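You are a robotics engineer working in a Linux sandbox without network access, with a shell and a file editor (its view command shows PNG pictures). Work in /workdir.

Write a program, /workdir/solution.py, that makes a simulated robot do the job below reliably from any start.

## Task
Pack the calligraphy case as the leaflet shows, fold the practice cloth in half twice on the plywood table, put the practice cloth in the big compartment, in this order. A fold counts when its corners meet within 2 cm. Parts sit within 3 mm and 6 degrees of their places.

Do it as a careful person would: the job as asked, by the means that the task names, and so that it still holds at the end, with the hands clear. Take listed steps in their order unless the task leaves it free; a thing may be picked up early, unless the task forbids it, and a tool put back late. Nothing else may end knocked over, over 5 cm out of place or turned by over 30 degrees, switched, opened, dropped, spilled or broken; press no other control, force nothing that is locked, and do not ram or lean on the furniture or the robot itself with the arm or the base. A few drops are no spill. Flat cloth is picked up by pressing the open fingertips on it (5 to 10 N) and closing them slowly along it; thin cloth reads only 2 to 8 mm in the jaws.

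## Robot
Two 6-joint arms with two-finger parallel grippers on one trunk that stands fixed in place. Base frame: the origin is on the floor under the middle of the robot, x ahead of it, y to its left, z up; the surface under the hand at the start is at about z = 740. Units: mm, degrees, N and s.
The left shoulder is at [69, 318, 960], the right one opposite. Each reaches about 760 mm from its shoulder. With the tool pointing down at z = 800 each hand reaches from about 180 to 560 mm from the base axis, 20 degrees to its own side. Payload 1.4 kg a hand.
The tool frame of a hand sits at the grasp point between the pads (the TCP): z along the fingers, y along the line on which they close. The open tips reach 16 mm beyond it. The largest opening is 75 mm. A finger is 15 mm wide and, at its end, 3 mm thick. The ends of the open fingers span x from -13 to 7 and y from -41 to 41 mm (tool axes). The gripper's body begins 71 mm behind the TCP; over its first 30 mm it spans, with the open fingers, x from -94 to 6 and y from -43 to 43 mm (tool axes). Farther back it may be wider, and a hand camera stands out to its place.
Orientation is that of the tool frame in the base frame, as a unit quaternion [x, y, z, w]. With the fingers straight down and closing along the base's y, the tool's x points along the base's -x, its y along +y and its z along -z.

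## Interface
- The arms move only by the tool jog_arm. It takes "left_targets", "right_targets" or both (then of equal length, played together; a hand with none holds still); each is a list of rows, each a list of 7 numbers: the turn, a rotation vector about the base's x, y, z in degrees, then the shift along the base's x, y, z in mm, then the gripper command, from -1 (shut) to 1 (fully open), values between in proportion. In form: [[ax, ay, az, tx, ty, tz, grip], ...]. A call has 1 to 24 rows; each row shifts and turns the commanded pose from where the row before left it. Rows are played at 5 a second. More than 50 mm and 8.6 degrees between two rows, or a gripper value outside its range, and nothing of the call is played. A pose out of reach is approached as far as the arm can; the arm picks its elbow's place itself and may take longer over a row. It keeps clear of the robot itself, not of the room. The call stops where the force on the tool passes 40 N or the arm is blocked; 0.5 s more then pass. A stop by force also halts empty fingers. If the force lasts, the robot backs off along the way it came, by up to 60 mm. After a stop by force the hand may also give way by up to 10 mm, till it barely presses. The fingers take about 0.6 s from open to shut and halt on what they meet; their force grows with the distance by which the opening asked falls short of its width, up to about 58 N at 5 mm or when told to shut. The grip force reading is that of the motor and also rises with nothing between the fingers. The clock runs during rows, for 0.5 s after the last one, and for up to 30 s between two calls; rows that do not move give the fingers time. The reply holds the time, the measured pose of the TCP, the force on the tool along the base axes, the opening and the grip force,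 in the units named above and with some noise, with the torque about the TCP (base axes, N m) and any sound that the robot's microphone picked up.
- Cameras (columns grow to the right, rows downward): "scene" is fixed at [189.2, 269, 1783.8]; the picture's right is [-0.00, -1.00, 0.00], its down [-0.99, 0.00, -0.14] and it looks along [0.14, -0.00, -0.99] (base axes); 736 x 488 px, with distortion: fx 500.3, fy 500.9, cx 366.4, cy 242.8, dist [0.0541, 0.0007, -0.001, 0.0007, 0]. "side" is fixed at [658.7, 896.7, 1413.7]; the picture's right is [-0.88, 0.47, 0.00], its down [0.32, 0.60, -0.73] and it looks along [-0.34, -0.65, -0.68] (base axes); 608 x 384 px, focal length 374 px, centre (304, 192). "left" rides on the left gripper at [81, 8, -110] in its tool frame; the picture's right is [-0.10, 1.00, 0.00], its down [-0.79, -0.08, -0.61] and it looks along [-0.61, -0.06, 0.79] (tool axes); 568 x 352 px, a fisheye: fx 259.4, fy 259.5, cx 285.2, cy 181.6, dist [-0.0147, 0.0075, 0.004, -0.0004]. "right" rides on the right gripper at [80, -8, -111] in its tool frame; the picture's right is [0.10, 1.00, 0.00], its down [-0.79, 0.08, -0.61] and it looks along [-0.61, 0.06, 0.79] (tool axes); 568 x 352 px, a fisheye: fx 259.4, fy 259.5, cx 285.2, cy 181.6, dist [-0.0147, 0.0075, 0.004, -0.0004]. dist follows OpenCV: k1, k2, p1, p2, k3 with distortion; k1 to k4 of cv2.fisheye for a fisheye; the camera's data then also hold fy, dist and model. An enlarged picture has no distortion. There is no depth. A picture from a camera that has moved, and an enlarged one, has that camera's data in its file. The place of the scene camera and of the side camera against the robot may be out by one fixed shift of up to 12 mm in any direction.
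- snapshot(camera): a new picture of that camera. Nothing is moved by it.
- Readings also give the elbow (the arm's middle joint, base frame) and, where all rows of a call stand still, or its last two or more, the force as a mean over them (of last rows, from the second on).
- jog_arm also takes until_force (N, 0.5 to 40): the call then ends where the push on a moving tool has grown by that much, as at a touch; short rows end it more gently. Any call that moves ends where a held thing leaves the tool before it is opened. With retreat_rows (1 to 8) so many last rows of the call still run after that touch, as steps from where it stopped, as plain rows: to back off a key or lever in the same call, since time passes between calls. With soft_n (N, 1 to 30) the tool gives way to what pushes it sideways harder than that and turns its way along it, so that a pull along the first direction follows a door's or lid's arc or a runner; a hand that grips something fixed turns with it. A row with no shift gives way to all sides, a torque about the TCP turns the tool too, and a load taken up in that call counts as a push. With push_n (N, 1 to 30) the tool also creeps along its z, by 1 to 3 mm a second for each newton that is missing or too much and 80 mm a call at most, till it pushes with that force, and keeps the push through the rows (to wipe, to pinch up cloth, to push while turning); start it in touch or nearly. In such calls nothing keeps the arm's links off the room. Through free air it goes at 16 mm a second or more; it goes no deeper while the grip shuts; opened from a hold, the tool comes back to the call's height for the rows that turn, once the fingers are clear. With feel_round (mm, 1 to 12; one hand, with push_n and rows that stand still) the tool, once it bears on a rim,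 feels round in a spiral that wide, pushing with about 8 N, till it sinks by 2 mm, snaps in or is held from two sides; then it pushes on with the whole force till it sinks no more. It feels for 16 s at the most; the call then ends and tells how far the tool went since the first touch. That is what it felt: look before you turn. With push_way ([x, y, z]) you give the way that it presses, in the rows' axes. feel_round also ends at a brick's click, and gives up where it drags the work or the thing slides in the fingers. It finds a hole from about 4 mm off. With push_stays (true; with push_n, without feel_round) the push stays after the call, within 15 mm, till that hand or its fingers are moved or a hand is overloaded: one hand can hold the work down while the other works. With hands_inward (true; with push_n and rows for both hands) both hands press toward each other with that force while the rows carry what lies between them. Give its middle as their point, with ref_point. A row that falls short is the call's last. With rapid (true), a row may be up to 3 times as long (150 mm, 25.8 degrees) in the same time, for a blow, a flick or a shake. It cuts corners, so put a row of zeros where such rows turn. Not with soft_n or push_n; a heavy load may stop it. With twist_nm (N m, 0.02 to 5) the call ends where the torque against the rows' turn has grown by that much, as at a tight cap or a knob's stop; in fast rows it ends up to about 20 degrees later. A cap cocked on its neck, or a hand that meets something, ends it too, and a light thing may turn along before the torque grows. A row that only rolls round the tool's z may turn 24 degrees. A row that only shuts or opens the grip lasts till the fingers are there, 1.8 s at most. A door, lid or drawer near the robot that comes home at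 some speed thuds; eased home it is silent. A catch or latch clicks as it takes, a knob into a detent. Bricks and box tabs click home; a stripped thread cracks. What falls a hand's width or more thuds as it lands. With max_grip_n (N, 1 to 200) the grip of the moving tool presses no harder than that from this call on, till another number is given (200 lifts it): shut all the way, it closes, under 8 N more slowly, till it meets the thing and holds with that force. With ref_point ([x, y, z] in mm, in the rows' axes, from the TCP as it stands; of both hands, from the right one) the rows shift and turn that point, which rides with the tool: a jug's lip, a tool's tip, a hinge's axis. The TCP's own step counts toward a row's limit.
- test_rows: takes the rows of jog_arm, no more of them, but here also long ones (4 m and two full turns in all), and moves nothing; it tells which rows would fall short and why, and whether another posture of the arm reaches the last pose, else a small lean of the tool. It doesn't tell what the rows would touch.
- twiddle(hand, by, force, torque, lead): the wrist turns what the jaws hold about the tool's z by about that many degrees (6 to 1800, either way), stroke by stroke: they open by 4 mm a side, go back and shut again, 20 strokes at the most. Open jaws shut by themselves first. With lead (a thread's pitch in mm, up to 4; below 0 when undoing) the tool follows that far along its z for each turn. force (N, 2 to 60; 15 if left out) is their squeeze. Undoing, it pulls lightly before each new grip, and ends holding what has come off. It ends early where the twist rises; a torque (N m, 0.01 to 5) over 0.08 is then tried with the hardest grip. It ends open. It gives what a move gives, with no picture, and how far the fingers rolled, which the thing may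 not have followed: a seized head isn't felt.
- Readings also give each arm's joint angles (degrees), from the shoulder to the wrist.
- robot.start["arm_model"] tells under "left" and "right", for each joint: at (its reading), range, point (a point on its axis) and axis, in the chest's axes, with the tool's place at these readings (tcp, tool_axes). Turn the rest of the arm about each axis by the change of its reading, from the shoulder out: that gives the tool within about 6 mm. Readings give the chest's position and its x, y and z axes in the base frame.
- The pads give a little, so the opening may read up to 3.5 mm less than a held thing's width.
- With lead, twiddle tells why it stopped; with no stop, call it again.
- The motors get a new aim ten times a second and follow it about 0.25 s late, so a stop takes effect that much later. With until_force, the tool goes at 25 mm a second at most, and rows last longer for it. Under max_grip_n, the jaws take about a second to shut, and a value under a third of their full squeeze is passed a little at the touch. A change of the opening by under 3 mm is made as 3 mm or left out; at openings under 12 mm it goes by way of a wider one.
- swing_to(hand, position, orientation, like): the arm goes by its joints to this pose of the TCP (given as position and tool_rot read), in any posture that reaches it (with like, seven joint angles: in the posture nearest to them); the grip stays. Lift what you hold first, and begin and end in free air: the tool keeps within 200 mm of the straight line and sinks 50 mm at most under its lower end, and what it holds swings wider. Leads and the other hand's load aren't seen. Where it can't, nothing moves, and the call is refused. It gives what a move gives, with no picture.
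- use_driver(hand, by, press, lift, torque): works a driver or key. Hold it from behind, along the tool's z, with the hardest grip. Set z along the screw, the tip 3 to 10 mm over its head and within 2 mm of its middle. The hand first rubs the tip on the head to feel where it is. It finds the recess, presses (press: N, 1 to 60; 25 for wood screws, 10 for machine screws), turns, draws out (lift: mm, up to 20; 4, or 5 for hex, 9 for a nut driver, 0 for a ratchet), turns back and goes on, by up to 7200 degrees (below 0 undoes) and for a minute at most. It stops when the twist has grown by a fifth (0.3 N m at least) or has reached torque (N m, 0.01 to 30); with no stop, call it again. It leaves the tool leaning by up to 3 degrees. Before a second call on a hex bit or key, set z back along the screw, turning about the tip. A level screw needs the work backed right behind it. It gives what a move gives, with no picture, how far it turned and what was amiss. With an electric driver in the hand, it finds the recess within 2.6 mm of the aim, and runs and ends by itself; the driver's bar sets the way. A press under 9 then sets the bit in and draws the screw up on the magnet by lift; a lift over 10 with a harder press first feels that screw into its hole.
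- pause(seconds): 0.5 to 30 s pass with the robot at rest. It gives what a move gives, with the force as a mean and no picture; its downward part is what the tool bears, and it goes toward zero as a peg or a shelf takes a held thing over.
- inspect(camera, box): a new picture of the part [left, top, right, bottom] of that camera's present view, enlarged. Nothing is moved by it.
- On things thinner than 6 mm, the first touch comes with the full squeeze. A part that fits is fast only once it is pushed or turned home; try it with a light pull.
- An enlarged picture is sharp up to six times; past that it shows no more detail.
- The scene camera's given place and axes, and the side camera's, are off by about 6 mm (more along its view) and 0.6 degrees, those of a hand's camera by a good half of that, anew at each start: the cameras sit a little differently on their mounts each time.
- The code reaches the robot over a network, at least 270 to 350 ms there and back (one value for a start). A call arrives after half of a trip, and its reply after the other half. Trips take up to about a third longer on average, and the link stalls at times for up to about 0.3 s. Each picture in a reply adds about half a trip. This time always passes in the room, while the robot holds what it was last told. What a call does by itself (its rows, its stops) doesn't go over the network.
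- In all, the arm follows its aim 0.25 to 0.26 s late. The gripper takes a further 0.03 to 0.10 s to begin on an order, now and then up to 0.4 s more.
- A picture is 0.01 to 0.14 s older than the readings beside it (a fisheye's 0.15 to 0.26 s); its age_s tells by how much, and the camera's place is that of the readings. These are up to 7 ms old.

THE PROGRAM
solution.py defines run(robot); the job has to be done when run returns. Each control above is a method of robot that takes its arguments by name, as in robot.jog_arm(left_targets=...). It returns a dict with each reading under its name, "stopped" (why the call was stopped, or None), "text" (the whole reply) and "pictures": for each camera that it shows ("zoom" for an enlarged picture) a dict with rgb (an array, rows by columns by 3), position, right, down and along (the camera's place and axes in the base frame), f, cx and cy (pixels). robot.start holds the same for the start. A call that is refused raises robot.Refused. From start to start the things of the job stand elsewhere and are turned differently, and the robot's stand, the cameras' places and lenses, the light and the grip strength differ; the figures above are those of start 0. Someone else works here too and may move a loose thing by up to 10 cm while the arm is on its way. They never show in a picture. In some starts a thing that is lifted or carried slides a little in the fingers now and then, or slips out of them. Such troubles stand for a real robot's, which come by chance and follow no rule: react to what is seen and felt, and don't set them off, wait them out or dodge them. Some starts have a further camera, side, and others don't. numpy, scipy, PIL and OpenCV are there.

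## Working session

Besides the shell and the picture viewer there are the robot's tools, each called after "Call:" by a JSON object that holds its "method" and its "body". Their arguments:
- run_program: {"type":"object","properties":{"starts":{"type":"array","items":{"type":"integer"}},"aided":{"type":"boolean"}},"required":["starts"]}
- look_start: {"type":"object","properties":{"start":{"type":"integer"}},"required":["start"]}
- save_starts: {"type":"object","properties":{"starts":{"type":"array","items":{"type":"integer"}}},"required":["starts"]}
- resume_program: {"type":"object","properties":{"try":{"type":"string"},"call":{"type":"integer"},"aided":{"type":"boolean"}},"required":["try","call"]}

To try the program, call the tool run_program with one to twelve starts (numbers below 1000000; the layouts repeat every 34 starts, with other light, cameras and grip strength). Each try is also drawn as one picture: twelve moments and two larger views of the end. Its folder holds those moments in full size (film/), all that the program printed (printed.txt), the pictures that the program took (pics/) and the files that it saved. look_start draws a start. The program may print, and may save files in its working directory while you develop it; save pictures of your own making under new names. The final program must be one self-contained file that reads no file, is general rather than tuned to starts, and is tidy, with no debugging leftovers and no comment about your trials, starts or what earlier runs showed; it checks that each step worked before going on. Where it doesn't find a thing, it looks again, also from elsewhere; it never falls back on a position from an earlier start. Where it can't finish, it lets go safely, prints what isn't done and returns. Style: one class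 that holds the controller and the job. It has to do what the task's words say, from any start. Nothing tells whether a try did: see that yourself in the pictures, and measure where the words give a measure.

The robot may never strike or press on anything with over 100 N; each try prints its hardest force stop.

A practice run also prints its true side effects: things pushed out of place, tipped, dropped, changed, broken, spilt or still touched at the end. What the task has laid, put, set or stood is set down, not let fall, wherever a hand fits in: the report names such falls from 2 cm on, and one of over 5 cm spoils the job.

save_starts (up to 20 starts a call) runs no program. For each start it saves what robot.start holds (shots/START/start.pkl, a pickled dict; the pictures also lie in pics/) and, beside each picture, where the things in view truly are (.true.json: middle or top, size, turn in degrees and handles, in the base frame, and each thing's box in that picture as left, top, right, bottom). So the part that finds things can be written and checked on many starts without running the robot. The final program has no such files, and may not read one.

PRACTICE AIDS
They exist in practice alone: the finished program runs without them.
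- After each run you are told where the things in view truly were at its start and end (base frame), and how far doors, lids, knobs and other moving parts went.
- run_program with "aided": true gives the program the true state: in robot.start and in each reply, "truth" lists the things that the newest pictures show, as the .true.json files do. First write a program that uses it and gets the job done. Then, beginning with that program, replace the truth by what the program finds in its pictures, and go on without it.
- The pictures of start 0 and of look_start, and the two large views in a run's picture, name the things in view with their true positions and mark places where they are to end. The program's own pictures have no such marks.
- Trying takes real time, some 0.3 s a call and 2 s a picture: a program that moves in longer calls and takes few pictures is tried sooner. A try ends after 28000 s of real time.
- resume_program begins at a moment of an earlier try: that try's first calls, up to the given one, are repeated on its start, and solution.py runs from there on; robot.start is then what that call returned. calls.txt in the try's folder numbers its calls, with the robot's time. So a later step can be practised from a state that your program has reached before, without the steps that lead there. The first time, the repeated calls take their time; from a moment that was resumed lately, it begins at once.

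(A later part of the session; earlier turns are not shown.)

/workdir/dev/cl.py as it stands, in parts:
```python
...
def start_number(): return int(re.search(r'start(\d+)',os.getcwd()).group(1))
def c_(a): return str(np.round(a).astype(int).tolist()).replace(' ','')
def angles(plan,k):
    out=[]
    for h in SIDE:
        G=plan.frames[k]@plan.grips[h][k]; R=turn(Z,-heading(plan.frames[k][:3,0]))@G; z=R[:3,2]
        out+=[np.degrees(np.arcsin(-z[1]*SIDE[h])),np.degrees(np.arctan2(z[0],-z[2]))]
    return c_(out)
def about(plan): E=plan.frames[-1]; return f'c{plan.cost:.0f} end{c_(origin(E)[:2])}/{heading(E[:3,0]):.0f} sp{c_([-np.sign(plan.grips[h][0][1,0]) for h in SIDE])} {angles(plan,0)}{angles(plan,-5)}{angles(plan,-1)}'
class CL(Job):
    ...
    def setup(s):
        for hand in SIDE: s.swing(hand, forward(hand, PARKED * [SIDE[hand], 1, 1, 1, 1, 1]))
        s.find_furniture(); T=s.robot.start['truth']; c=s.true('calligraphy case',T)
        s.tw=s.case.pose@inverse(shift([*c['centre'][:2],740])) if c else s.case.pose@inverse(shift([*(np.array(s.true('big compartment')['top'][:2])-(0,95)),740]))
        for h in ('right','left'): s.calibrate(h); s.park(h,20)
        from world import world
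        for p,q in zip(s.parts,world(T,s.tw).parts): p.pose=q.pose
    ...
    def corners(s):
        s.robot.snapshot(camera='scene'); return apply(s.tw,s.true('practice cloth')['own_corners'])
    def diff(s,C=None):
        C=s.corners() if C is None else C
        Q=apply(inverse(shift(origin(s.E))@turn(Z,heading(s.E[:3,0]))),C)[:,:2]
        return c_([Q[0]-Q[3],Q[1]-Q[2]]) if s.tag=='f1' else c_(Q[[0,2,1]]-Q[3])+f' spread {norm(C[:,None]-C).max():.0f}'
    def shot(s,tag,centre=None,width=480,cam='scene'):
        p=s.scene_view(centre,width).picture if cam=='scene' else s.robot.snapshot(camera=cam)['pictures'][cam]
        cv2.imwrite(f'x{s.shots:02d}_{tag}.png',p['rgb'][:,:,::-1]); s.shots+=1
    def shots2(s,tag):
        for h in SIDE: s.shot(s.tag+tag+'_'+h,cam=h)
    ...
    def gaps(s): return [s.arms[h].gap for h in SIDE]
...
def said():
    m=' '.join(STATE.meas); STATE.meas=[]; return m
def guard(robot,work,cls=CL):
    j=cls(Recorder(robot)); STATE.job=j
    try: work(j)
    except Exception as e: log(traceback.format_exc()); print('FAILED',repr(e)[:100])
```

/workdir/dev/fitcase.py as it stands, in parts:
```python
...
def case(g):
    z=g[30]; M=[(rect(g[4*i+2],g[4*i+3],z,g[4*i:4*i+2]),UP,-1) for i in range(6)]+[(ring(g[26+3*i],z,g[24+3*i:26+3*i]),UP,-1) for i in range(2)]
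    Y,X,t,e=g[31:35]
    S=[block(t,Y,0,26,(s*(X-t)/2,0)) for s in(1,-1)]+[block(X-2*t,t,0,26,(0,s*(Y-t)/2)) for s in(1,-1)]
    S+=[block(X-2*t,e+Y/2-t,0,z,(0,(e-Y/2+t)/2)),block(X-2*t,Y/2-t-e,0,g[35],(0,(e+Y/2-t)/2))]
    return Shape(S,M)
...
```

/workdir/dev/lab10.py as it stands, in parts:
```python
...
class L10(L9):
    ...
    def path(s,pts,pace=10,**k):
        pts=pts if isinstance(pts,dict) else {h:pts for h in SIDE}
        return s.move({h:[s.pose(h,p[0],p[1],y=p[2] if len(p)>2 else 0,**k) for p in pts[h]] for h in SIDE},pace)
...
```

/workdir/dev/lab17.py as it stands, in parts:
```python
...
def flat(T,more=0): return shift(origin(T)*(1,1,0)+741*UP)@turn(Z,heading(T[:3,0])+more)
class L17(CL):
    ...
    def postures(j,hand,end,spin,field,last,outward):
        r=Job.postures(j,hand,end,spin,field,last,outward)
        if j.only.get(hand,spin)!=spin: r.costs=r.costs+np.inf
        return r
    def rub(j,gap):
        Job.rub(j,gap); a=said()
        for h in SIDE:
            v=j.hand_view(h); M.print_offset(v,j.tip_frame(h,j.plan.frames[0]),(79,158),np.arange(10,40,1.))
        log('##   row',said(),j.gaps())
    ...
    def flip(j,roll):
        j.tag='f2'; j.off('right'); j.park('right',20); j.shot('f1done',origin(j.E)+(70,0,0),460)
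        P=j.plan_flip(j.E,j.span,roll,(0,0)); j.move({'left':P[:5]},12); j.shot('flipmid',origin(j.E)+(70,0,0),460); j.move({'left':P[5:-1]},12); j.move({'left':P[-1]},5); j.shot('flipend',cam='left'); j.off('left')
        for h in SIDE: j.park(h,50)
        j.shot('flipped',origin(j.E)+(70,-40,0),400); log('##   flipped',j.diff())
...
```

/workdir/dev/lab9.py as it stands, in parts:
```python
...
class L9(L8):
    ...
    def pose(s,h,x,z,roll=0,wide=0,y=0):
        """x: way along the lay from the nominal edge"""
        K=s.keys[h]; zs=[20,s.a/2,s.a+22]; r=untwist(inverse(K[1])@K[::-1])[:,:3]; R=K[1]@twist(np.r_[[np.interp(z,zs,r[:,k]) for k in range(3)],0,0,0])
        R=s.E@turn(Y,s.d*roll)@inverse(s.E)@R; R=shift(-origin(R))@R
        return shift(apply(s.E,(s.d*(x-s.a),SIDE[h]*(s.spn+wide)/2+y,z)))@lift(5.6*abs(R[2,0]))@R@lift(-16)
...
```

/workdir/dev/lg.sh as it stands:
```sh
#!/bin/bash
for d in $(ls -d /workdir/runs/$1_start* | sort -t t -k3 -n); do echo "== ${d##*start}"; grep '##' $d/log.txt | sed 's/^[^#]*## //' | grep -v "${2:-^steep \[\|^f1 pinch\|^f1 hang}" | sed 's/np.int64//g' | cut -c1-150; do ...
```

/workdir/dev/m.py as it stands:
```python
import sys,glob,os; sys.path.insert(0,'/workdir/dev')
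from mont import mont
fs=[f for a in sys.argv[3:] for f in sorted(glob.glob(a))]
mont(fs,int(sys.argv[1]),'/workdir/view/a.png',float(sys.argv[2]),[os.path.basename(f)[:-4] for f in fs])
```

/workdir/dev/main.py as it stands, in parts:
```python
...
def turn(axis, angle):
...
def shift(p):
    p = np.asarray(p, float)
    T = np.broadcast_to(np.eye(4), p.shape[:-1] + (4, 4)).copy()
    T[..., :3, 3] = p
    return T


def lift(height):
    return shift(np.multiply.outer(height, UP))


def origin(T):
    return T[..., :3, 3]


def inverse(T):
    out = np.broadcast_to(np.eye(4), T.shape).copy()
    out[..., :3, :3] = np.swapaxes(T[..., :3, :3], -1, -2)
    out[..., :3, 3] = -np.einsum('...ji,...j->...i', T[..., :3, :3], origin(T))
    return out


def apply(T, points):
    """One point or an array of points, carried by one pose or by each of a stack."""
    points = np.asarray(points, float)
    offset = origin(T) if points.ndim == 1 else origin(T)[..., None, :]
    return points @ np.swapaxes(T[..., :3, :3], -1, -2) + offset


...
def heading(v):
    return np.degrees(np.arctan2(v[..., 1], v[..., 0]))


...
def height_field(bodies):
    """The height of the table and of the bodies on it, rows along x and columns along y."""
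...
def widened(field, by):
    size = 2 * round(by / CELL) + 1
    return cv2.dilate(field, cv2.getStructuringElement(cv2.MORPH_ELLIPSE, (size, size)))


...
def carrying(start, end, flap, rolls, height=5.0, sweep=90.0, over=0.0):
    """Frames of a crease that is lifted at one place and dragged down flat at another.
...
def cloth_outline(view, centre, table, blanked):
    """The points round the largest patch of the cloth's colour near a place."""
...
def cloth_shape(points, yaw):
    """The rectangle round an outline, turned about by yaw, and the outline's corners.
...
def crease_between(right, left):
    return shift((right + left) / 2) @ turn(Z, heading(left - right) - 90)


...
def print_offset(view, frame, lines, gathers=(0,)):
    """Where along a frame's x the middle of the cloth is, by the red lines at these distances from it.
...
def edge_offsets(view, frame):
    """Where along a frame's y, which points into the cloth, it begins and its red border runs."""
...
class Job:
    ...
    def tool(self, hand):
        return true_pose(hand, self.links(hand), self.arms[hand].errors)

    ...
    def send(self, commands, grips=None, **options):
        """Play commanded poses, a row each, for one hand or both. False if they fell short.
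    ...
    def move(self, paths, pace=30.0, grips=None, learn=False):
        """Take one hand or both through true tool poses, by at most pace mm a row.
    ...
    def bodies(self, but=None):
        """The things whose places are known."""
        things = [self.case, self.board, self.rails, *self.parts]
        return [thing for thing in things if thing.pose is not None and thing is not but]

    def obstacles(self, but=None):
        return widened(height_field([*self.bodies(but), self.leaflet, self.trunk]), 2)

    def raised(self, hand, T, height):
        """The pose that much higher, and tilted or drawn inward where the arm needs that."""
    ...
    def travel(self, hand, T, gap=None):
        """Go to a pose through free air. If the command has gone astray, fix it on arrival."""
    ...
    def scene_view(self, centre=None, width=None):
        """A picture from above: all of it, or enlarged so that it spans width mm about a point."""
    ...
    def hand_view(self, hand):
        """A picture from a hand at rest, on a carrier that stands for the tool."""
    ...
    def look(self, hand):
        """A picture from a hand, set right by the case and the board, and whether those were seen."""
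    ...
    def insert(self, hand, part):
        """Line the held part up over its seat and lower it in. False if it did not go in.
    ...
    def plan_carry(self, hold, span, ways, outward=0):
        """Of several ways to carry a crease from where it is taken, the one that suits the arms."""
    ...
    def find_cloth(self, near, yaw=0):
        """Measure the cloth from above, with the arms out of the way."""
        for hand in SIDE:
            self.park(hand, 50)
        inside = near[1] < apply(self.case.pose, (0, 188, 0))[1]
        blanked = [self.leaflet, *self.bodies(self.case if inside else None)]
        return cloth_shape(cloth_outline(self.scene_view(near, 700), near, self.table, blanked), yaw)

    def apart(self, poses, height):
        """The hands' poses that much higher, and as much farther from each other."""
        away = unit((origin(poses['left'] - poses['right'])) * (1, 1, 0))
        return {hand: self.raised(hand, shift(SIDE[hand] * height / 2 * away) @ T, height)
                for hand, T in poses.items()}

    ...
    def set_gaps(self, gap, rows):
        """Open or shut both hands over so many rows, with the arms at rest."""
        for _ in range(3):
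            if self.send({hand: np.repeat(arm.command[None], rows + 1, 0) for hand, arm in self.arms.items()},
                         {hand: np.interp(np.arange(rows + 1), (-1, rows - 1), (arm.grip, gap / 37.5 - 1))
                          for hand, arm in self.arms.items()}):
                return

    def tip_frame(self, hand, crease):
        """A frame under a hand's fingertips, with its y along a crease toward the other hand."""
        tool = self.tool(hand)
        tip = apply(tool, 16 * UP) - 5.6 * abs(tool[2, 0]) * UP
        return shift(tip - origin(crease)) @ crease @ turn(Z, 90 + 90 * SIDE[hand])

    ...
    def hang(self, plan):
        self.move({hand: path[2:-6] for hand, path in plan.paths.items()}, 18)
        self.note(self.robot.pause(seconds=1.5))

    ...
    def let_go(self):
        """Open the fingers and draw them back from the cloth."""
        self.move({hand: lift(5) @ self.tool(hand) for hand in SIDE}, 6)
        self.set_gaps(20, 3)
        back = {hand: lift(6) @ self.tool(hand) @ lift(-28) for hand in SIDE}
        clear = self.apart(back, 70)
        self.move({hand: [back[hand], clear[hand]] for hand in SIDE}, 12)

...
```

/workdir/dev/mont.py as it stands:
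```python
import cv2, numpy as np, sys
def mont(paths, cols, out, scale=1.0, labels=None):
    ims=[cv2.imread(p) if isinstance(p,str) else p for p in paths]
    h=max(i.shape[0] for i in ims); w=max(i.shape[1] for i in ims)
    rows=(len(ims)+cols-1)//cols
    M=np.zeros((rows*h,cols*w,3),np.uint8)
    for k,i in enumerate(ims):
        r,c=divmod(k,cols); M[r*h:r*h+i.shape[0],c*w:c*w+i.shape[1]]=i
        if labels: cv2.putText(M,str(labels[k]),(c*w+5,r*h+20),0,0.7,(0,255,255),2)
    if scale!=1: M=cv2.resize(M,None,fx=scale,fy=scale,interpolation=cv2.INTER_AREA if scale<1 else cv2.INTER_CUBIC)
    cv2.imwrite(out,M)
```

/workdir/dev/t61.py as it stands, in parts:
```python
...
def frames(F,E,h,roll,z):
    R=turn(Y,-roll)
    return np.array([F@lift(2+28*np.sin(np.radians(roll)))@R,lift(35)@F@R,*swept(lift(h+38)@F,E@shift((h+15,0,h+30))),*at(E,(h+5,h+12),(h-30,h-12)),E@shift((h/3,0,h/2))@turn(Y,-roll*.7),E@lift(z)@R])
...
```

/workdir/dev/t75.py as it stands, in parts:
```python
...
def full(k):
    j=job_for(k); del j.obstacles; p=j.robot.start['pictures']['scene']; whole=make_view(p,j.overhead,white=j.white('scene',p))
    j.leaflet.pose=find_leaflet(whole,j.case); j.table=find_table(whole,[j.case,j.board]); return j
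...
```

```bash
cd /workdir
cat > dev/lab18.py <<'E'
from lab17 import *
class L18(L17):
    gap1=50; force=10
    def pinch1(self, plan, gap):
        crease, poses = plan.frames[0], {hand: path[0] for hand, path in plan.paths.items()}
        for hand, T in self.apart(poses, 80).items():
            self.travel(hand, T, gap); self.look(hand)
        self.move({hand: [self.raised(hand, T, 40), lift(25) @ T, lift(8) @ T] for hand, T in poses.items()},10, learn=True)
        for attempt in range(4):
            self.move(poses, 4)
            self.send({hand: self.pressing(hand, 4) for hand in SIDE})
            steps = {}
            for hand in SIDE:
                view = self.hand_view(hand); frame = self.tip_frame(hand, crease); b,e=M.edge_offsets(view,frame)
                steps[hand] = frame[:3, :2] @ (M.print_offset(view, frame, (0,79)).offset,0)
            off = [np.abs(step @ crease[:3, :2]) / (2, 3) for step in steps.values()]
            if np.max(off) <= 1 or attempt == 3: break
            self.move({hand: lift(10) @ self.tool(hand) for hand in SIDE}, 6)
            poses = {hand: shift(steps[hand]) @ T for hand, T in poses.items()}
            self.move({hand: [lift(14) @ T, lift(8) @ T] for hand, T in poses.items()}, 6)
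        log('##   aim',' '.join(said().split()[-4:]))
        self.rub(0)
        self.move({hand: [lift(2) @ self.tool(hand), lift(25) @ poses[hand]] for hand in SIDE}, 8)
    def pressing(j,hand,count,force=None): return Job.pressing(j,hand,count,force or j.force)
    def first(j,span,xs,gap):
        j.tag='f1'; c=j.find_cloth(origin(j.case.pose)+(16,359,0)); hold=crease_between(*c.corners.mean(0)); cx,cy=origin(j.case.pose)[:2]; j.only={'left':90}
        j.plan=plan=j.plan_carry(hold,span,[carrying(hold,shift((xs,cy+364,741)),176-gap/2,(0,40))]); j.only={}; j.E=flat(plan.frames[-1]); log('## gap',gap,'force',j.force)
        j.pinch1(plan,gap); j.hang(plan); H=j.corners(); t=c_(apply(j.tool('left'),16*UP)[2]-H[:,2]); j.lay(plan); log('##   hang',t,'laid',j.diff()); j.span=span
    def plan_flip(j,E,span,roll,first):
        field=np.maximum(j.obstacles(),widened(height_field([j.trunk]),12)); P=[]; last=first
        for th in (10,30,50,70,90,110,130,150,170,180):
            r=span/2-10*np.sin(np.radians(th)); F=E@shift((0,-j.more*(th/180)**2,9))@turn(Y,-roll)@turn(Z,-th)@shift((0,r,0))
            o=j.postures('left',F,90,field,last,0); k=o.costs.argmin(); last=o.angles[k]; P.append(o.poses[k])
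        return P
    more=17
    def edge_plan(j,S,end,gap,out,sweep,over=0,span=108,roll=8):
        hold=S@shift((-out,0,-1))@turn(Y,-roll)@shift((gap/2,0,0)); start=shift((origin(hold)-origin(S))*(1,1,0))@S
        way=carrying(start,end,176-gap+out,(roll,40),7,sweep,over); way[0]=lift(25)@hold
        plan=j.plan_carry(hold,span,[way]); plan.gap=gap; plan.kind='edge'; return plan
    def scoop_plan(j,S,end,sweep,over=0,span=108,roll=32):
        hold=S@shift((-8,0,-1))@turn(Y,-roll)@shift((29,0,0)); start=shift((origin(hold)-origin(S)+(18,0,0))*(1,1,0))@S
        way=carrying(start,end,156,(roll,46),7,sweep,over); way[0]=shift((18,0,25))@hold
        plan=j.plan_carry(hold,span,[way]); plan.gap=58; plan.kind='scoop'; return plan
    def grab(j,plan):
        poses = {hand: path[0] for hand, path in plan.paths.items()}
        for hand, T in j.apart(poses, 90).items(): j.travel(hand, T, plan.gap); j.look(hand)
        j.move({hand: [j.raised(hand,T,35),lift(18)@T,lift(8)@T] for hand, T in poses.items()},10, learn=True); j.move(poses,4)
        if plan.kind=='edge':
            j.send({hand: j.pressing(hand, 4) for hand in SIDE}); j.shots2('open'); Job.rub(j,0)
        else:
            j.shots2('open'); j.move({h:shift((18,0,-1.5))@T for h,T in poses.items()},3); j.set_gaps(0,8)
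        j.shots2('shut'); j.move({hand: [lift(2) @ j.tool(hand), plan.paths[hand][1]] for hand in SIDE}, 8)
    def carry2(j,plan,tag):
        j.tag=tag; j.E=flat(plan.frames[-1]); log('##',tag,plan.kind,plan.gap,about(plan)); j.grab(plan); g=j.gaps(); j.hang(plan); H=j.corners(); t=c_(apply(j.tool('left'),16*UP)[2]-H[:,2]); d=j.diff(H)
        j.lay(plan); j.let_go()
        j.cloth=c=j.find_cloth(origin(j.E@shift((60,0,0))),heading(j.E[:3,0])); j.shot(tag+'done',origin(c.frame),340)
        log('##  ',g,'hang',t,d); log('##   free',j.diff(),'size',c_(c.size))
    def find_spine(j,near):
        pts=cloth_outline(j.scene_view(near,600),near,j.table,[j.leaflet,*j.bodies()]); c=cloth_shape(pts,0); F=shift(origin(c.frame)); Q=apply(inverse(F),np.c_[pts,0*pts[:,0]+741])
        near=[Q[np.abs(Q[:,1]-y)<10,0].min() for y in (-50,50)]
        return F@crease_between(np.array([near[0],-50,0]),np.array([near[1],50,0]))
    def variant(j,v,S,end,sweep,over=0):
        if v==2: return j.scoop_plan(S,end,sweep,over)
        gap,out={0:(50,6),1:(66,6),3:(75,-2),4:(40,6)}[v]
        return j.edge_plan(S,end@shift((20,0,0)),gap,out,sweep,over)
    def second(j,v):
        cx,cy=origin(j.case.pose)[:2]; S=j.find_spine(origin(j.E)+(70,-70,0))
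        j.carry2(j.variant(v,S,shift((360,cy+330,741)),90),'f2')
    def stow(j,v):
        j.carry2(j.variant(v,j.find_spine(origin(j.cloth.frame)),j.case.pose@shift((-75,95,5)),60,12),'s')
E
cat > solution.py <<'E'
import sys; sys.path.insert(0,'/workdir/dev')
from lab18 import *
def work(j):
    j.setup(); n=start_number()//34%8
    j.first(220,340,(37,69)[n//4]); j.flip(46); j.second(n%4); j.stow((0,1,0,1,4,4,2,3)[n])
def run(robot): guard(robot,work,L18)
E
cat dev/t81.py | head -20 | cut -c1-200; sed -n 1,12p dev/t75.py | cut -c1-200
```

```text
from lab17 import *
from t75 import full
for k in (3,7,9,16):
  j=full(k); j.__class__=L17; cx,cy=origin(j.case.pose)[:2]
  for xs in (300,330,360):
    try:
        p=j.plan1(cloth_shape(np.float32(j.C[:,:2]),0),220,max(xs,cx-130)); print(k,about(p)); E=flat(p.frames[-1])
        j.plan_flip(E,220,40,(0,0))
        p=j.spine(E@shift((-18,-68,0)),shift((max(350,cx-130),cy+330,741)),108,90); print('   ',about(p))
    except Exception as e: print(k,xs,repr(e))
  try:
    p=j.spine(shift((max(332,cx-148),cy+330,741)),j.case.pose@shift((-75,95,5)),108,60,12); print(' stow',about(p))
  except Exception as e: print(k,repr(e))
from cl import *
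from t43 import job_for
import sys
def full(k):
    j=job_for(k); del j.obstacles; p=j.robot.start['pictures']['scene']; whole=make_view(p,j.overhead,white=j.white('scene',p))
    j.leaflet.pose=find_leaflet(whole,j.case); j.table=find_table(whole,[j.case,j.board]); return j
def fake(frame,l,w): return cloth_shape(np.float32(apply(frame,[(x,y,0) for x in(-18,l-18) for y in(-w/2,w/2)])[:,:2]),heading(frame[:3,0]))
def flat(T,more=0): return shift(origin(T)*(1,1,0)+741*UP)@turn(Z,heading(T[:3,0])+more)
if __name__=='__main__':
  seen=set()
  for k in range(34):
    j=job_for(k); cx,cy=origin(j.case.pose)[:2].round()
```

```bash
cd /workdir; cat > dev/t83.py <<'E'
from lab18 import *
from t75 import full
j=full(3); j.__class__=L18; cx,cy=origin(j.case.pose)[:2]
for v in range(5):
  for S,end,sw,ov in ((shift((322,cy+296,741)),shift((360,cy+330,741)),90,0),(shift((350,cy+330,741)),j.case.pose@shift((-75,95,5)),60,12)):
    try: print(v,about(j.variant(v,S,end,sw,ov)))
    except Exception as e: print(v,repr(e))
E
cd dev; time python t83.py
```

```text
0 c114 end[380,140]/0 sp[-1,1] [35,8,35,8][35,40,35,40][35,35,35,40]
0 c134 end[343,-95]/0 sp[-1,1] [35,8,35,8][35,40,35,40][35,25,35,30]
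1 c114 end[380,140]/0 sp[-1,1] [35,8,35,8][35,40,35,40][35,35,35,40]
1 c128 end[343,-95]/0 sp[-1,1] [35,8,35,8][35,40,35,40][35,25,35,30]
2 c126 end[360,140]/0 sp[-1,1] [25,32,45,32][30,46,40,46][35,31,35,41]
2 c150 end[323,-95]/0 sp[-1,1] [35,32,35,32][35,46,35,46][35,21,35,26]
3 c114 end[380,140]/0 sp[-1,1] [35,8,35,8][35,40,35,40][35,35,35,40]
3 c128 end[343,-95]/0 sp[-1,1] [35,8,35,8][35,40,35,40][35,25,35,30]
4 c114 end[380,140]/0 sp[-1,1] [35,8,35,8][35,40,35,40][35,35,35,40]
4 c134 end[343,-95]/0 sp[-1,1] [35,8,35,8][35,40,35,40][35,25,35,30]
real	0m13.029s
user	0m11.336s
sys	0m1.551s
```

Call:
{"method": "run_program", "body": {"starts": [3,37,71,105,139,173,207,241], "aided": true}}

```text
start 3: the program ran to its end; ended at 326 s after 153 calls; force stops 0; side effects: none; picture: runs/040_start3/film.png
truly, at the start (base frame, mm): beige writing brush middle [413.0, 528.0, 764.0], turned -90.0 degrees; brass paperweight middle [498.0, 610.0, 749.0], turned -85.0 degrees; brown writing brush middle [413.0, 488.0, 764.0], turned -90.0 degrees; brass paperweight middle [529.0, 567.0, 758.0], turned -81.0 degrees; ink stone middle [238.0, 375.0, 758.0], turned -5.0 degrees; black ink bottle middle [486.0, 443.0, 782.0], turned -90.0 degrees; stone seal middle [558.0, 520.0, 777.0], turned 13.0 degrees; seal paste pot middle [512.0, 383.0, 760.0], turned 121.0 degrees; ink stone cover middle [408.0, 405.0, 757.0], turned -90.0 degrees; paste pot cover middle [548.0, 467.0, 763.0], turned -90.0 degrees; practice cloth middle [414.0, 170.0, 741.0], its own corners [[240.0, 314.0, 741.0], [237.0, 40.0, 741.0], [580.0, 32.0, 741.0], [583.0, 305.0, 741.0]], 100% lying open; plywood table top [598.0, 155.0, 740.0], turned 90.0 degrees; big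 compartment top [398.0, -95.0, 744.0], turned -90.0 degrees; calligraphy case middle [398.0, -190.0, 753.0], turned -90.0 degrees; calligraphy parts board middle [413.0, 475.0, 750.0], turned -90.0 degrees
truly, at the end (base frame, mm): beige writing brush middle [413.0, 528.0, 764.0], turned -90.0 degrees; brass paperweight middle [498.0, 610.0, 749.0], turned -85.0 degrees; brown writing brush middle [413.0, 488.0, 764.0], turned -90.0 degrees; brass paperweight middle [529.0, 567.0, 758.0], turned -81.0 degrees; ink stone middle [238.0, 375.0, 758.0], turned -5.0 degrees; black ink bottle middle [486.0, 443.0, 782.0], turned -90.0 degrees; stone seal middle [558.0, 520.0, 777.0], turned 13.0 degrees; seal paste pot middle [512.0, 383.0, 760.0], turned 121.0 degrees; ink stone cover middle [408.0, 405.0, 757.0], turned -90.0 degrees; paste pot cover middle [548.0, 467.0, 763.0], turned -90.0 degrees; practice cloth middle [409.0, -102.0, 750.0], its own corners [[481.0, -187.0, 767.0], [448.0, -87.0, 745.0], [483.0, -169.0, 745.0], [475.0, -180.0, 746.0]], 28% lying open; plywood table top [598.0, 155.0, 740.0], turned 90.0 degrees; big compartment top [398.0, -95.0, 744.0], turned -90.0 degrees; letter rail middle [371.0, -602.0, 759.0], turned -90.0 degrees; blue letter tile middle [438.0, -539.0, 780.0], turned -90.0 degrees; orange letter tile middle [438.0, -581.0, 780.0], turned -90.0 degrees

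start 37: the program ran to its end; ended at 338 s after 148 calls; force stops 0; side effects: none; picture: runs/040_start37/film.png
truly, at the start (base frame, mm): beige writing brush middle [413.0, 528.0, 764.0], turned -90.0 degrees; brass paperweight middle [498.0, 610.0, 749.0], turned -85.0 degrees; brown writing brush middle [413.0, 488.0, 764.0], turned -90.0 degrees; brass paperweight middle [529.0, 567.0, 758.0], turned -81.0 degrees; ink stone middle [238.0, 375.0, 758.0], turned -5.0 degrees; black ink bottle middle [486.0, 443.0, 782.0], turned -90.0 degrees; stone seal middle [558.0, 520.0, 777.0], turned 13.0 degrees; seal paste pot middle [512.0, 383.0, 760.0], turned 121.0 degrees; ink stone cover middle [408.0, 405.0, 757.0], turned -90.0 degrees; paste pot cover middle [548.0, 467.0, 763.0], turned -90.0 degrees; practice cloth middle [414.0, 170.0, 741.0], its own corners [[240.0, 314.0, 741.0], [237.0, 40.0, 741.0], [580.0, 32.0, 741.0], [583.0, 305.0, 741.0]], 100% lying open; plywood table top [598.0, 155.0, 740.0], turned 90.0 degrees; big compartment top [398.0, -95.0, 744.0], turned -90.0 degrees; calligraphy parts board middle [413.0, 475.0, 750.0], turned -90.0 degrees; calligraphy case middle [398.0, -190.0, 753.0], turned -90.0 degrees
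truly, at the end (base frame, mm): beige writing brush middle [413.0, 528.0, 764.0], turned -90.0 degrees; brass paperweight middle [498.0, 610.0, 749.0], turned -85.0 degrees; brown writing brush middle [413.0, 488.0, 764.0], turned -90.0 degrees; brass paperweight middle [529.0, 567.0, 758.0], turned -81.0 degrees; ink stone middle [238.0, 375.0, 758.0], turned -5.0 degrees; black ink bottle middle [486.0, 443.0, 782.0], turned -90.0 degrees; stone seal middle [558.0, 520.0, 777.0], turned 13.0 degrees; seal paste pot middle [512.0, 383.0, 760.0], turned 121.0 degrees; ink stone cover middle [408.0, 405.0, 757.0], turned -90.0 degrees; paste pot cover middle [548.0, 467.0, 763.0], turned -90.0 degrees; practice cloth middle [387.0, -75.0, 758.0], its own corners [[476.0, -45.0, 764.0], [488.0, -74.0, 749.0], [472.0, -125.0, 745.0], [467.0, -136.0, 745.0]], 24% lying open; plywood table top [598.0, 155.0, 740.0], turned 90.0 degrees; big compartment top [398.0, -95.0, 744.0], turned -90.0 degrees; letter rail middle [371.0, -602.0, 759.0], turned -90.0 degrees; blue letter tile middle [438.0, -539.0, 780.0], turned -90.0 degrees; orange letter tile middle [438.0, -581.0, 780.0], turned -90.0 degrees

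start 71: the program ran to its end; ended at 358 s after 154 calls; force stops 1, the hardest at 46 N; side effects: none; picture: runs/040_start71/film.png
truly, at the start (base frame, mm): beige writing brush middle [413.0, 528.0, 764.0], turned -90.0 degrees; brass paperweight middle [498.0, 610.0, 749.0], turned -85.0 degrees; brown writing brush middle [413.0, 488.0, 764.0], turned -90.0 degrees; brass paperweight middle [529.0, 567.0, 758.0], turned -81.0 degrees; ink stone middle [238.0, 375.0, 758.0], turned -5.0 degrees; black ink bottle middle [486.0, 443.0, 782.0], turned -90.0 degrees; stone seal middle [558.0, 520.0, 777.0], turned 13.0 degrees; seal paste pot middle [512.0, 383.0, 760.0], turned 121.0 degrees; ink stone cover middle [408.0, 405.0, 757.0], turned -90.0 degrees; paste pot cover middle [548.0, 467.0, 763.0], turned -90.0 degrees; practice cloth middle [414.0, 169.0, 741.0], its own corners [[240.0, 314.0, 741.0], [237.0, 40.0, 741.0], [580.0, 32.0, 741.0], [583.0, 305.0, 741.0]], 100% lying open; plywood table top [598.0, 155.0, 740.0], turned 90.0 degrees; big compartment top [398.0, -95.0, 744.0], turned -90.0 degrees; calligraphy parts board middle [413.0, 475.0, 750.0], turned -90.0 degrees; calligraphy case middle [398.0, -190.0, 753.0], turned -90.0 degrees
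truly, at the end (base frame, mm): beige writing brush middle [413.0, 528.0, 764.0], turned -90.0 degrees; brass paperweight middle [498.0, 610.0, 749.0], turned -85.0 degrees; brown writing brush middle [413.0, 488.0, 764.0], turned -90.0 degrees; brass paperweight middle [529.0, 567.0, 758.0], turned -81.0 degrees; ink stone middle [238.0, 375.0, 758.0], turned -5.0 degrees; black ink bottle middle [486.0, 443.0, 782.0], turned -90.0 degrees; stone seal middle [558.0, 520.0, 777.0], turned 13.0 degrees; seal paste pot middle [512.0, 383.0, 760.0], turned 121.0 degrees; ink stone cover middle [408.0, 405.0, 757.0], turned -90.0 degrees; paste pot cover middle [548.0, 467.0, 763.0], turned -90.0 degrees; practice cloth middle [409.0, -67.0, 759.0], its own corners [[466.0, -182.0, 760.0], [461.0, -1.0, 741.0], [453.0, -14.0, 745.0], [466.0, -147.0, 745.0]], 33% lying open; plywood table top [598.0, 155.0, 740.0], turned 90.0 degrees; big compartment top [398.0, -95.0, 744.0], turned -90.0 degrees; letter rail middle [371.0, -602.0, 759.0], turned -90.0 degrees; blue letter tile middle [438.0, -539.0, 780.0], turned -90.0 degrees; orange letter tile middle [438.0, -581.0, 780.0], turned -90.0 degrees

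start 105: the program ran to its end; ended at 340 s after 152 calls; force stops 0; side effects: none; picture: runs/040_start105/film.png
truly, at the start (base frame, mm): beige writing brush middle [413.0, 528.0, 764.0], turned -90.0 degrees; brass paperweight middle [498.0, 610.0, 749.0], turned -85.0 degrees; brown writing brush middle [413.0, 488.0, 764.0], turned -90.0 degrees; brass paperweight middle [529.0, 567.0, 758.0], turned -81.0 degrees; ink stone middle [238.0, 375.0, 758.0], turned -5.0 degrees; black ink bottle middle [486.0, 443.0, 782.0], turned -90.0 degrees; stone seal middle [558.0, 520.0, 777.0], turned 13.0 degrees; seal paste pot middle [512.0, 383.0, 760.0], turned 121.0 degrees; ink stone cover middle [408.0, 405.0, 757.0], turned -90.0 degrees; paste pot cover middle [548.0, 467.0, 763.0], turned -90.0 degrees; practice cloth middle [414.0, 169.0, 741.0], its own corners [[240.0, 314.0, 741.0], [237.0, 40.0, 741.0], [580.0, 32.0, 741.0], [583.0, 305.0, 741.0]], 100% lying open; plywood table top [598.0, 155.0, 740.0], turned 90.0 degrees; big compartment top [398.0, -95.0, 744.0], turned -90.0 degrees; calligraphy parts board middle [413.0, 475.0, 750.0], turned -90.0 degrees; calligraphy case middle [398.0, -190.0, 753.0], turned -90.0 degrees
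truly, at the end (base frame, mm): beige writing brush middle [413.0, 528.0, 764.0], turned -90.0 degrees; brass paperweight middle [498.0, 610.0, 749.0], turned -85.0 degrees; brown writing brush middle [413.0, 488.0, 764.0], turned -90.0 degrees; brass paperweight middle [529.0, 567.0, 758.0], turned -81.0 degrees; ink stone middle [238.0, 375.0, 758.0], turned -5.0 degrees; black ink bottle middle [486.0, 443.0, 782.0], turned -90.0 degrees; stone seal middle [558.0, 520.0, 777.0], turned 13.0 degrees; seal paste pot middle [512.0, 383.0, 760.0], turned 121.0 degrees; ink stone cover middle [408.0, 405.0, 757.0], turned -90.0 degrees; paste pot cover middle [548.0, 467.0, 763.0], turned -90.0 degrees; practice cloth middle [390.0, -93.0, 753.0], its own corners [[454.0, -181.0, 745.0], [489.0, -67.0, 745.0], [481.0, -132.0, 745.0], [485.0, -141.0, 745.0]], 29% lying open; plywood table top [598.0, 155.0, 740.0], turned 90.0 degrees; big compartment top [398.0, -95.0, 744.0], turned -90.0 degrees; letter rail middle [371.0, -602.0, 759.0], turned -90.0 degrees; blue letter tile middle [438.0, -539.0, 780.0], turned -90.0 degrees; orange letter tile middle [438.0, -581.0, 780.0], turned -90.0 degrees

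start 139: the program ran to its end; ended at 342 s after 153 calls; force stops 0; side effects: none; picture: runs/040_start139/film.png
truly, at the start (base frame, mm): beige writing brush middle [413.0, 528.0, 764.0], turned -90.0 degrees; brass paperweight middle [498.0, 610.0, 749.0], turned -85.0 degrees; brown writing brush middle [413.0, 488.0, 764.0], turned -90.0 degrees; brass paperweight middle [529.0, 567.0, 758.0], turned -81.0 degrees; ink stone middle [238.0, 375.0, 758.0], turned -5.0 degrees; black ink bottle middle [486.0, 443.0, 782.0], turned -90.0 degrees; stone seal middle [558.0, 520.0, 777.0], turned 13.0 degrees; seal paste pot middle [512.0, 383.0, 760.0], turned 121.0 degrees; ink stone cover middle [408.0, 405.0, 757.0], turned -90.0 degrees; paste pot cover middle [548.0, 467.0, 763.0], turned -90.0 degrees; practice cloth middle [414.0, 169.0, 741.0], its own corners [[240.0, 314.0, 741.0], [237.0, 40.0, 741.0], [580.0, 32.0, 741.0], [583.0, 305.0, 741.0]], 100% lying open; plywood table top [598.0, 155.0, 740.0], turned 90.0 degrees; big compartment top [398.0, -95.0, 744.0], turned -90.0 degrees; calligraphy parts board middle [413.0, 475.0, 750.0], turned -90.0 degrees; calligraphy case middle [398.0, -190.0, 753.0], turned -90.0 degrees
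truly, at the end (base frame, mm): beige writing brush middle [413.0, 528.0, 764.0], turned -90.0 degrees; brass paperweight middle [498.0, 610.0, 749.0], turned -85.0 degrees; brown writing brush middle [413.0, 488.0, 764.0], turned -90.0 degrees; brass paperweight middle [529.0, 567.0, 758.0], turned -81.0 degrees; ink stone middle [238.0, 375.0, 758.0], turned -5.0 degrees; black ink bottle middle [486.0, 443.0, 782.0], turned -90.0 degrees; stone seal middle [558.0, 520.0, 777.0], turned 13.0 degrees; seal paste pot middle [512.0, 383.0, 760.0], turned 121.0 degrees; ink stone cover middle [408.0, 405.0, 757.0], turned -90.0 degrees; paste pot cover middle [548.0, 467.0, 763.0], turned -90.0 degrees; practice cloth middle [401.0, -93.0, 752.0], its own corners [[473.0, -178.0, 745.0], [508.0, -75.0, 746.0], [490.0, -142.0, 745.0], [479.0, -158.0, 747.0]], 28% lying open; plywood table top [598.0, 155.0, 740.0], turned 90.0 degrees; big compartment top [398.0, -95.0, 744.0], turned -90.0 degrees; letter rail middle [371.0, -602.0, 759.0], turned -90.0 degrees; blue letter tile middle [438.0, -539.0, 780.0], turned -90.0 degrees; orange letter tile middle [438.0, -581.0, 780.0], turned -90.0 degrees

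start 173: the program ran to its end; ended at 364 s after 168 calls; force stops 0; side effects: none; picture: runs/040_start173/film.png
truly, at the start (base frame, mm): beige writing brush middle [413.0, 528.0, 764.0], turned -90.0 degrees; brass paperweight middle [498.0, 610.0, 749.0], turned -85.0 degrees; brown writing brush middle [413.0, 488.0, 764.0], turned -90.0 degrees; brass paperweight middle [529.0, 567.0, 758.0], turned -81.0 degrees; ink stone middle [238.0, 375.0, 758.0], turned -5.0 degrees; black ink bottle middle [486.0, 443.0, 782.0], turned -90.0 degrees; stone seal middle [558.0, 520.0, 777.0], turned 13.0 degrees; seal paste pot middle [512.0, 383.0, 760.0], turned 121.0 degrees; ink stone cover middle [408.0, 405.0, 757.0], turned -90.0 degrees; paste pot cover middle [548.0, 467.0, 763.0], turned -90.0 degrees; practice cloth middle [414.0, 169.0, 741.0], its own corners [[240.0, 314.0, 741.0], [237.0, 40.0, 741.0], [580.0, 32.0, 741.0], [583.0, 305.0, 741.0]], 100% lying open; plywood table top [598.0, 155.0, 740.0], turned 90.0 degrees; big compartment top [398.0, -95.0, 744.0], turned -90.0 degrees; calligraphy case middle [398.0, -190.0, 753.0], turned -90.0 degrees; calligraphy parts board middle [413.0, 475.0, 750.0], turned -90.0 degrees
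truly, at the end (base frame, mm): beige writing brush middle [413.0, 528.0, 764.0], turned -90.0 degrees; brass paperweight middle [498.0, 610.0, 749.0], turned -85.0 degrees; brown writing brush middle [413.0, 488.0, 764.0], turned -90.0 degrees; brass paperweight middle [529.0, 567.0, 758.0], turned -81.0 degrees; ink stone middle [238.0, 375.0, 758.0], turned -5.0 degrees; black ink bottle middle [486.0, 443.0, 782.0], turned -90.0 degrees; stone seal middle [558.0, 520.0, 777.0], turned 13.0 degrees; seal paste pot middle [512.0, 383.0, 760.0], turned 121.0 degrees; ink stone cover middle [408.0, 405.0, 757.0], turned -90.0 degrees; paste pot cover middle [548.0, 467.0, 763.0], turned -90.0 degrees; practice cloth middle [396.0, -106.0, 751.0], its own corners [[442.0, -196.0, 774.0], [517.0, -99.0, 747.0], [463.0, -182.0, 745.0], [458.0, -182.0, 753.0]], 28% lying open; plywood table top [598.0, 155.0, 740.0], turned 90.0 degrees; big compartment top [398.0, -95.0, 744.0], turned -90.0 degrees; letter rail middle [371.0, -602.0, 759.0], turned -90.0 degrees; blue letter tile middle [438.0, -539.0, 780.0], turned -90.0 degrees; orange letter tile middle [438.0, -581.0, 780.0], turned -90.0 degrees

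start 207: the program ran to its end; ended at 343 s after 157 calls; force stops 2, the hardest at 43 N; side effects: none; picture: runs/040_start207/film.png
truly, at the start (base frame, mm): beige writing brush middle [413.0, 528.0, 764.0], turned -90.0 degrees; brass paperweight middle [498.0, 610.0, 749.0], turned -85.0 degrees; brown writing brush middle [413.0, 488.0, 764.0], turned -90.0 degrees; brass paperweight middle [529.0, 567.0, 758.0], turned -81.0 degrees; ink stone middle [238.0, 375.0, 758.0], turned -5.0 degrees; black ink bottle middle [486.0, 443.0, 782.0], turned -90.0 degrees; stone seal middle [558.0, 520.0, 777.0], turned 13.0 degrees; seal paste pot middle [512.0, 383.0, 760.0], turned 121.0 degrees; ink stone cover middle [408.0, 405.0, 757.0], turned -90.0 degrees; paste pot cover middle [548.0, 467.0, 763.0], turned -90.0 degrees; practice cloth middle [414.0, 169.0, 741.0], its own corners [[240.0, 314.0, 741.0], [237.0, 40.0, 741.0], [580.0, 32.0, 741.0], [583.0, 305.0, 741.0]], 100% lying open; plywood table top [598.0, 155.0, 740.0], turned 90.0 degrees; big compartment top [398.0, -95.0, 744.0], turned -90.0 degrees; calligraphy parts board middle [413.0, 475.0, 750.0], turned -90.0 degrees; calligraphy case middle [398.0, -190.0, 753.0], turned -90.0 degrees
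truly, at the end (base frame, mm): beige writing brush middle [413.0, 528.0, 764.0], turned -90.0 degrees; brass paperweight middle [498.0, 610.0, 749.0], turned -85.0 degrees; brown writing brush middle [413.0, 488.0, 764.0], turned -90.0 degrees; brass paperweight middle [529.0, 567.0, 758.0], turned -81.0 degrees; ink stone middle [238.0, 375.0, 758.0], turned -5.0 degrees; black ink bottle middle [486.0, 443.0, 782.0], turned -90.0 degrees; stone seal middle [558.0, 520.0, 777.0], turned 13.0 degrees; seal paste pot middle [512.0, 383.0, 760.0], turned 121.0 degrees; ink stone cover middle [408.0, 405.0, 757.0], turned -90.0 degrees; paste pot cover middle [548.0, 467.0, 763.0], turned -90.0 degrees; practice cloth middle [388.0, -96.0, 749.0], its own corners [[479.0, -156.0, 748.0], [493.0, -99.0, 745.0], [470.0, -154.0, 745.0], [476.0, -154.0, 747.0]], 27% lying open; plywood table top [598.0, 155.0, 740.0], turned 90.0 degrees; big compartment top [398.0, -95.0, 744.0], turned -90.0 degrees; letter rail middle [371.0, -602.0, 759.0], turned -90.0 degrees; blue letter tile middle [438.0, -539.0, 780.0], turned -90.0 degrees; orange letter tile middle [438.0, -581.0, 780.0], turned -90.0 degrees

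start 241: the program ran to its end; ended at 363 s after 151 calls; force stops 0; side effects: none; picture: runs/040_start241/film.png
truly, at the start (base frame, mm): beige writing brush middle [413.0, 528.0, 764.0], turned -90.0 degrees; brass paperweight middle [498.0, 610.0, 749.0], turned -85.0 degrees; brown writing brush middle [413.0, 488.0, 764.0], turned -90.0 degrees; brass paperweight middle [529.0, 567.0, 758.0], turned -81.0 degrees; ink stone middle [238.0, 375.0, 758.0], turned -5.0 degrees; black ink bottle middle [486.0, 443.0, 782.0], turned -90.0 degrees; stone seal middle [558.0, 520.0, 777.0], turned 13.0 degrees; seal paste pot middle [512.0, 383.0, 760.0], turned 121.0 degrees; ink stone cover middle [408.0, 405.0, 757.0], turned -90.0 degrees; paste pot cover middle [548.0, 467.0, 763.0], turned -90.0 degrees; practice cloth middle [414.0, 169.0, 741.0], its own corners [[240.0, 314.0, 741.0], [237.0, 40.0, 741.0], [580.0, 32.0, 741.0], [583.0, 305.0, 741.0]], 100% lying open; plywood table top [598.0, 155.0, 740.0], turned 90.0 degrees; big compartment top [398.0, -95.0, 744.0], turned -90.0 degrees; calligraphy parts board middle [413.0, 475.0, 750.0], turned -90.0 degrees; calligraphy case middle [398.0, -190.0, 753.0], turned -90.0 degrees
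truly, at the end (base frame, mm): beige writing brush middle [413.0, 528.0, 764.0], turned -90.0 degrees; brass paperweight middle [498.0, 610.0, 749.0], turned -85.0 degrees; brown writing brush middle [413.0, 488.0, 764.0], turned -90.0 degrees; brass paperweight middle [529.0, 567.0, 758.0], turned -81.0 degrees; ink stone middle [238.0, 375.0, 758.0], turned -5.0 degrees; black ink bottle middle [486.0, 443.0, 782.0], turned -90.0 degrees; stone seal middle [558.0, 520.0, 777.0], turned 13.0 degrees; seal paste pot middle [512.0, 383.0, 760.0], turned 121.0 degrees; ink stone cover middle [408.0, 405.0, 757.0], turned -90.0 degrees; paste pot cover middle [548.0, 467.0, 763.0], turned -90.0 degrees; practice cloth middle [389.0, -86.0, 756.0], its own corners [[420.0, -176.0, 745.0], [459.0, -10.0, 750.0], [495.0, -111.0, 745.0], [491.0, -139.0, 749.0]], 27% lying open; plywood table top [598.0, 155.0, 740.0], turned 90.0 degrees; big compartment top [398.0, -95.0, 744.0], turned -90.0 degrees; letter rail middle [371.0, -602.0, 759.0], turned -90.0 degrees; blue letter tile middle [438.0, -539.0, 780.0], turned -90.0 degrees; orange letter tile middle [438.0, -581.0, 780.0], turned -90.0 degrees
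```

```bash
cd /workdir; dev/lg.sh 040 '^f2 \|^s \|aim'; python dev/m.py 8 0.26 $(for t in f1done flipped f2done sdone; do for s in 3 37 71 105 139 173 207 241; do ls runs/040_start$s/x*_$t.png; done; done)
```

```text
== 3
gap 37 force 10
  row x-0.5g23(0.30) x-6.0g31(0.14) [2.2, 2.1]
  hang [160,158,127,147] laid [[0,15],[18,14]]
  flipped [[5,-11],[-28,-17],[-7,-1]] spread 34
  [5.2, 4.0] hang [145,152,135,142] [[3,-11],[-2,1],[-66,45]] spread 89
  free [[9,-7],[-10,-4],[-46,69]] spread 94 size [171,154]
  [2.0, 4.0] hang [135,160,143,131] [[3,-13],[-2,18],[-74,68]] spread 115
  free [[6,-7],[8,11],[-27,93]] spread 108 size [171,160]
== 37
gap 37 force 10
  row x-0.5g23(0.31) x0.0g22(0.16) [2.9, 3.1]
  hang [160,157,111,149] laid [[1,18],[32,14]]
  flipped [[6,-13],[-38,-24],[-7,-6]] spread 45
  [3.8, 0.0] hang [130,137,126,135] [[18,-16],[-7,-10],[-34,55]] spread 88
  free [[15,-28],[-3,-18],[-44,55]] spread 102 size [164,154]
  [3.6, 0.0] hang [98,148,126,114] [[50,70],[4,9],[-22,77]] spread 88
  free [[9,91],[5,11],[21,62]] spread 93 size [178,141]
== 71
gap 37 force 10
  row x-1.5g22(0.28) x-0.5g22(0.20) [1.7, 2.0]
  hang [152,148,124,148] laid [[2,12],[19,10]]
  flipped [[9,-5],[-27,2],[-6,13]] spread 37
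  [0.0, 0.0] hang [181,181,181,181] [[9,-5],[-27,2],[-6,13]] spread 37
  free [[0,-14],[-27,2],[-6,13]] spread 31 size [180,152]
  [2.3, 3.2] hang [127,170,166,141] [[14,-13],[-30,110],[13,151]] spread 170
  free [[0,-35],[-13,133],[-5,146]] spread 182 size [167,215]
== 105
gap 37 force 10
  row x-0.5g23(0.22) x1.0g22(0.21) [2.1, 2.1]
  hang [160,150,125,147] laid [[1,15],[20,13]]
  flipped [[7,-13],[-26,-15],[-4,1]] spread 33
  [5.9, 6.6] hang [119,119,119,119] [[14,-8],[-28,12],[-21,49]] spread 67
  free [[23,-32],[-14,-16],[-6,15]] spread 55 size [157,151]
  [2.8, 7.0] hang [103,142,131,129] [[17,-50],[-11,11],[-2,73]] spread 130
  free [[-31,-40],[-4,9],[4,74]] spread 119 size [173,179]
== 139
gap 69 force 10
  row x-2.0g38(0.26) x2.0g39(0.20) [3.4, 2.7]
  hang [143,135,131,137] laid [[1,7],[-5,6]]
  flipped [[7,-5],[-9,-2],[-13,5]] spread 23
  [4.6, 4.9] hang [132,151,136,125] [[5,7],[-2,17],[-46,77]] spread 93
  free [[8,2],[5,15],[-20,84]] spread 86 size [159,159]
  [2.3, 3.0] hang [127,149,146,132] [[0,-18],[-4,15],[-33,91]] spread 116
  free [[-6,-20],[11,16],[29,83]] spread 109 size [180,173]
== 173
gap 69 force 10
  row x1.0g37(0.23) x4.0g38(0.19) [3.6, 6.0]
  hang [144,146,144,129] laid [[6,3],[-4,3]]
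  flipped [[11,-1],[-9,-5],[-12,-2]] spread 23
  [3.3, 4.2] hang [110,137,120,112] [[3,2],[0,8],[-30,54]] spread 67
  free [[-1,-7],[-3,-4],[-5,52]] spread 59 size [155,157]
  [3.0, 3.6] hang [92,158,122,110] [[2,-17],[2,6],[-54,106]] spread 150
  free [[-16,-14],[5,0],[59,83]] spread 126 size [215,188]
== 207
gap 69 force 10
  row x-1.0g38(0.24) x1.0g37(0.24) [3.0, 3.0]
  hang [139,138,129,129] laid [[4,3],[-3,3]]
  flipped [[9,-1],[-8,-1],[-10,3]] spread 20
  [6.7, 3.3] hang [143,170,138,140] [[5,-1],[-6,4],[-12,51]] spread 61
  free [[6,0],[-6,1],[0,61]] spread 61 size [172,153]
  [3.0, 4.4] hang [138,157,141,140] [[6,-4],[-3,6],[-23,65]] spread 77
  free [[3,-2],[-6,0],[17,55]] spread 60 size [180,159]
== 241
gap 69 force 10
  row x-1.0g38(0.38) x2.5g38(0.26) [3.3, 4.1]
  hang [143,137,135,126] laid [[5,3],[-2,2]]
  flipped [[11,0],[6,13],[3,16]] spread 18
  [4.1, 2.6] hang [75,120,120,90] [[68,21],[-46,44],[-17,103]] spread 126
  free [[-16,12],[-42,51],[3,121]] spread 121 size [160,175]
  [4.4, 1.9] hang [40,116,125,116] [[-15,-38],[-55,12],[-47,114]] spread 173
  free [[-71,-37],[4,28],[-32,129]] spread 171 size [165,177]
```

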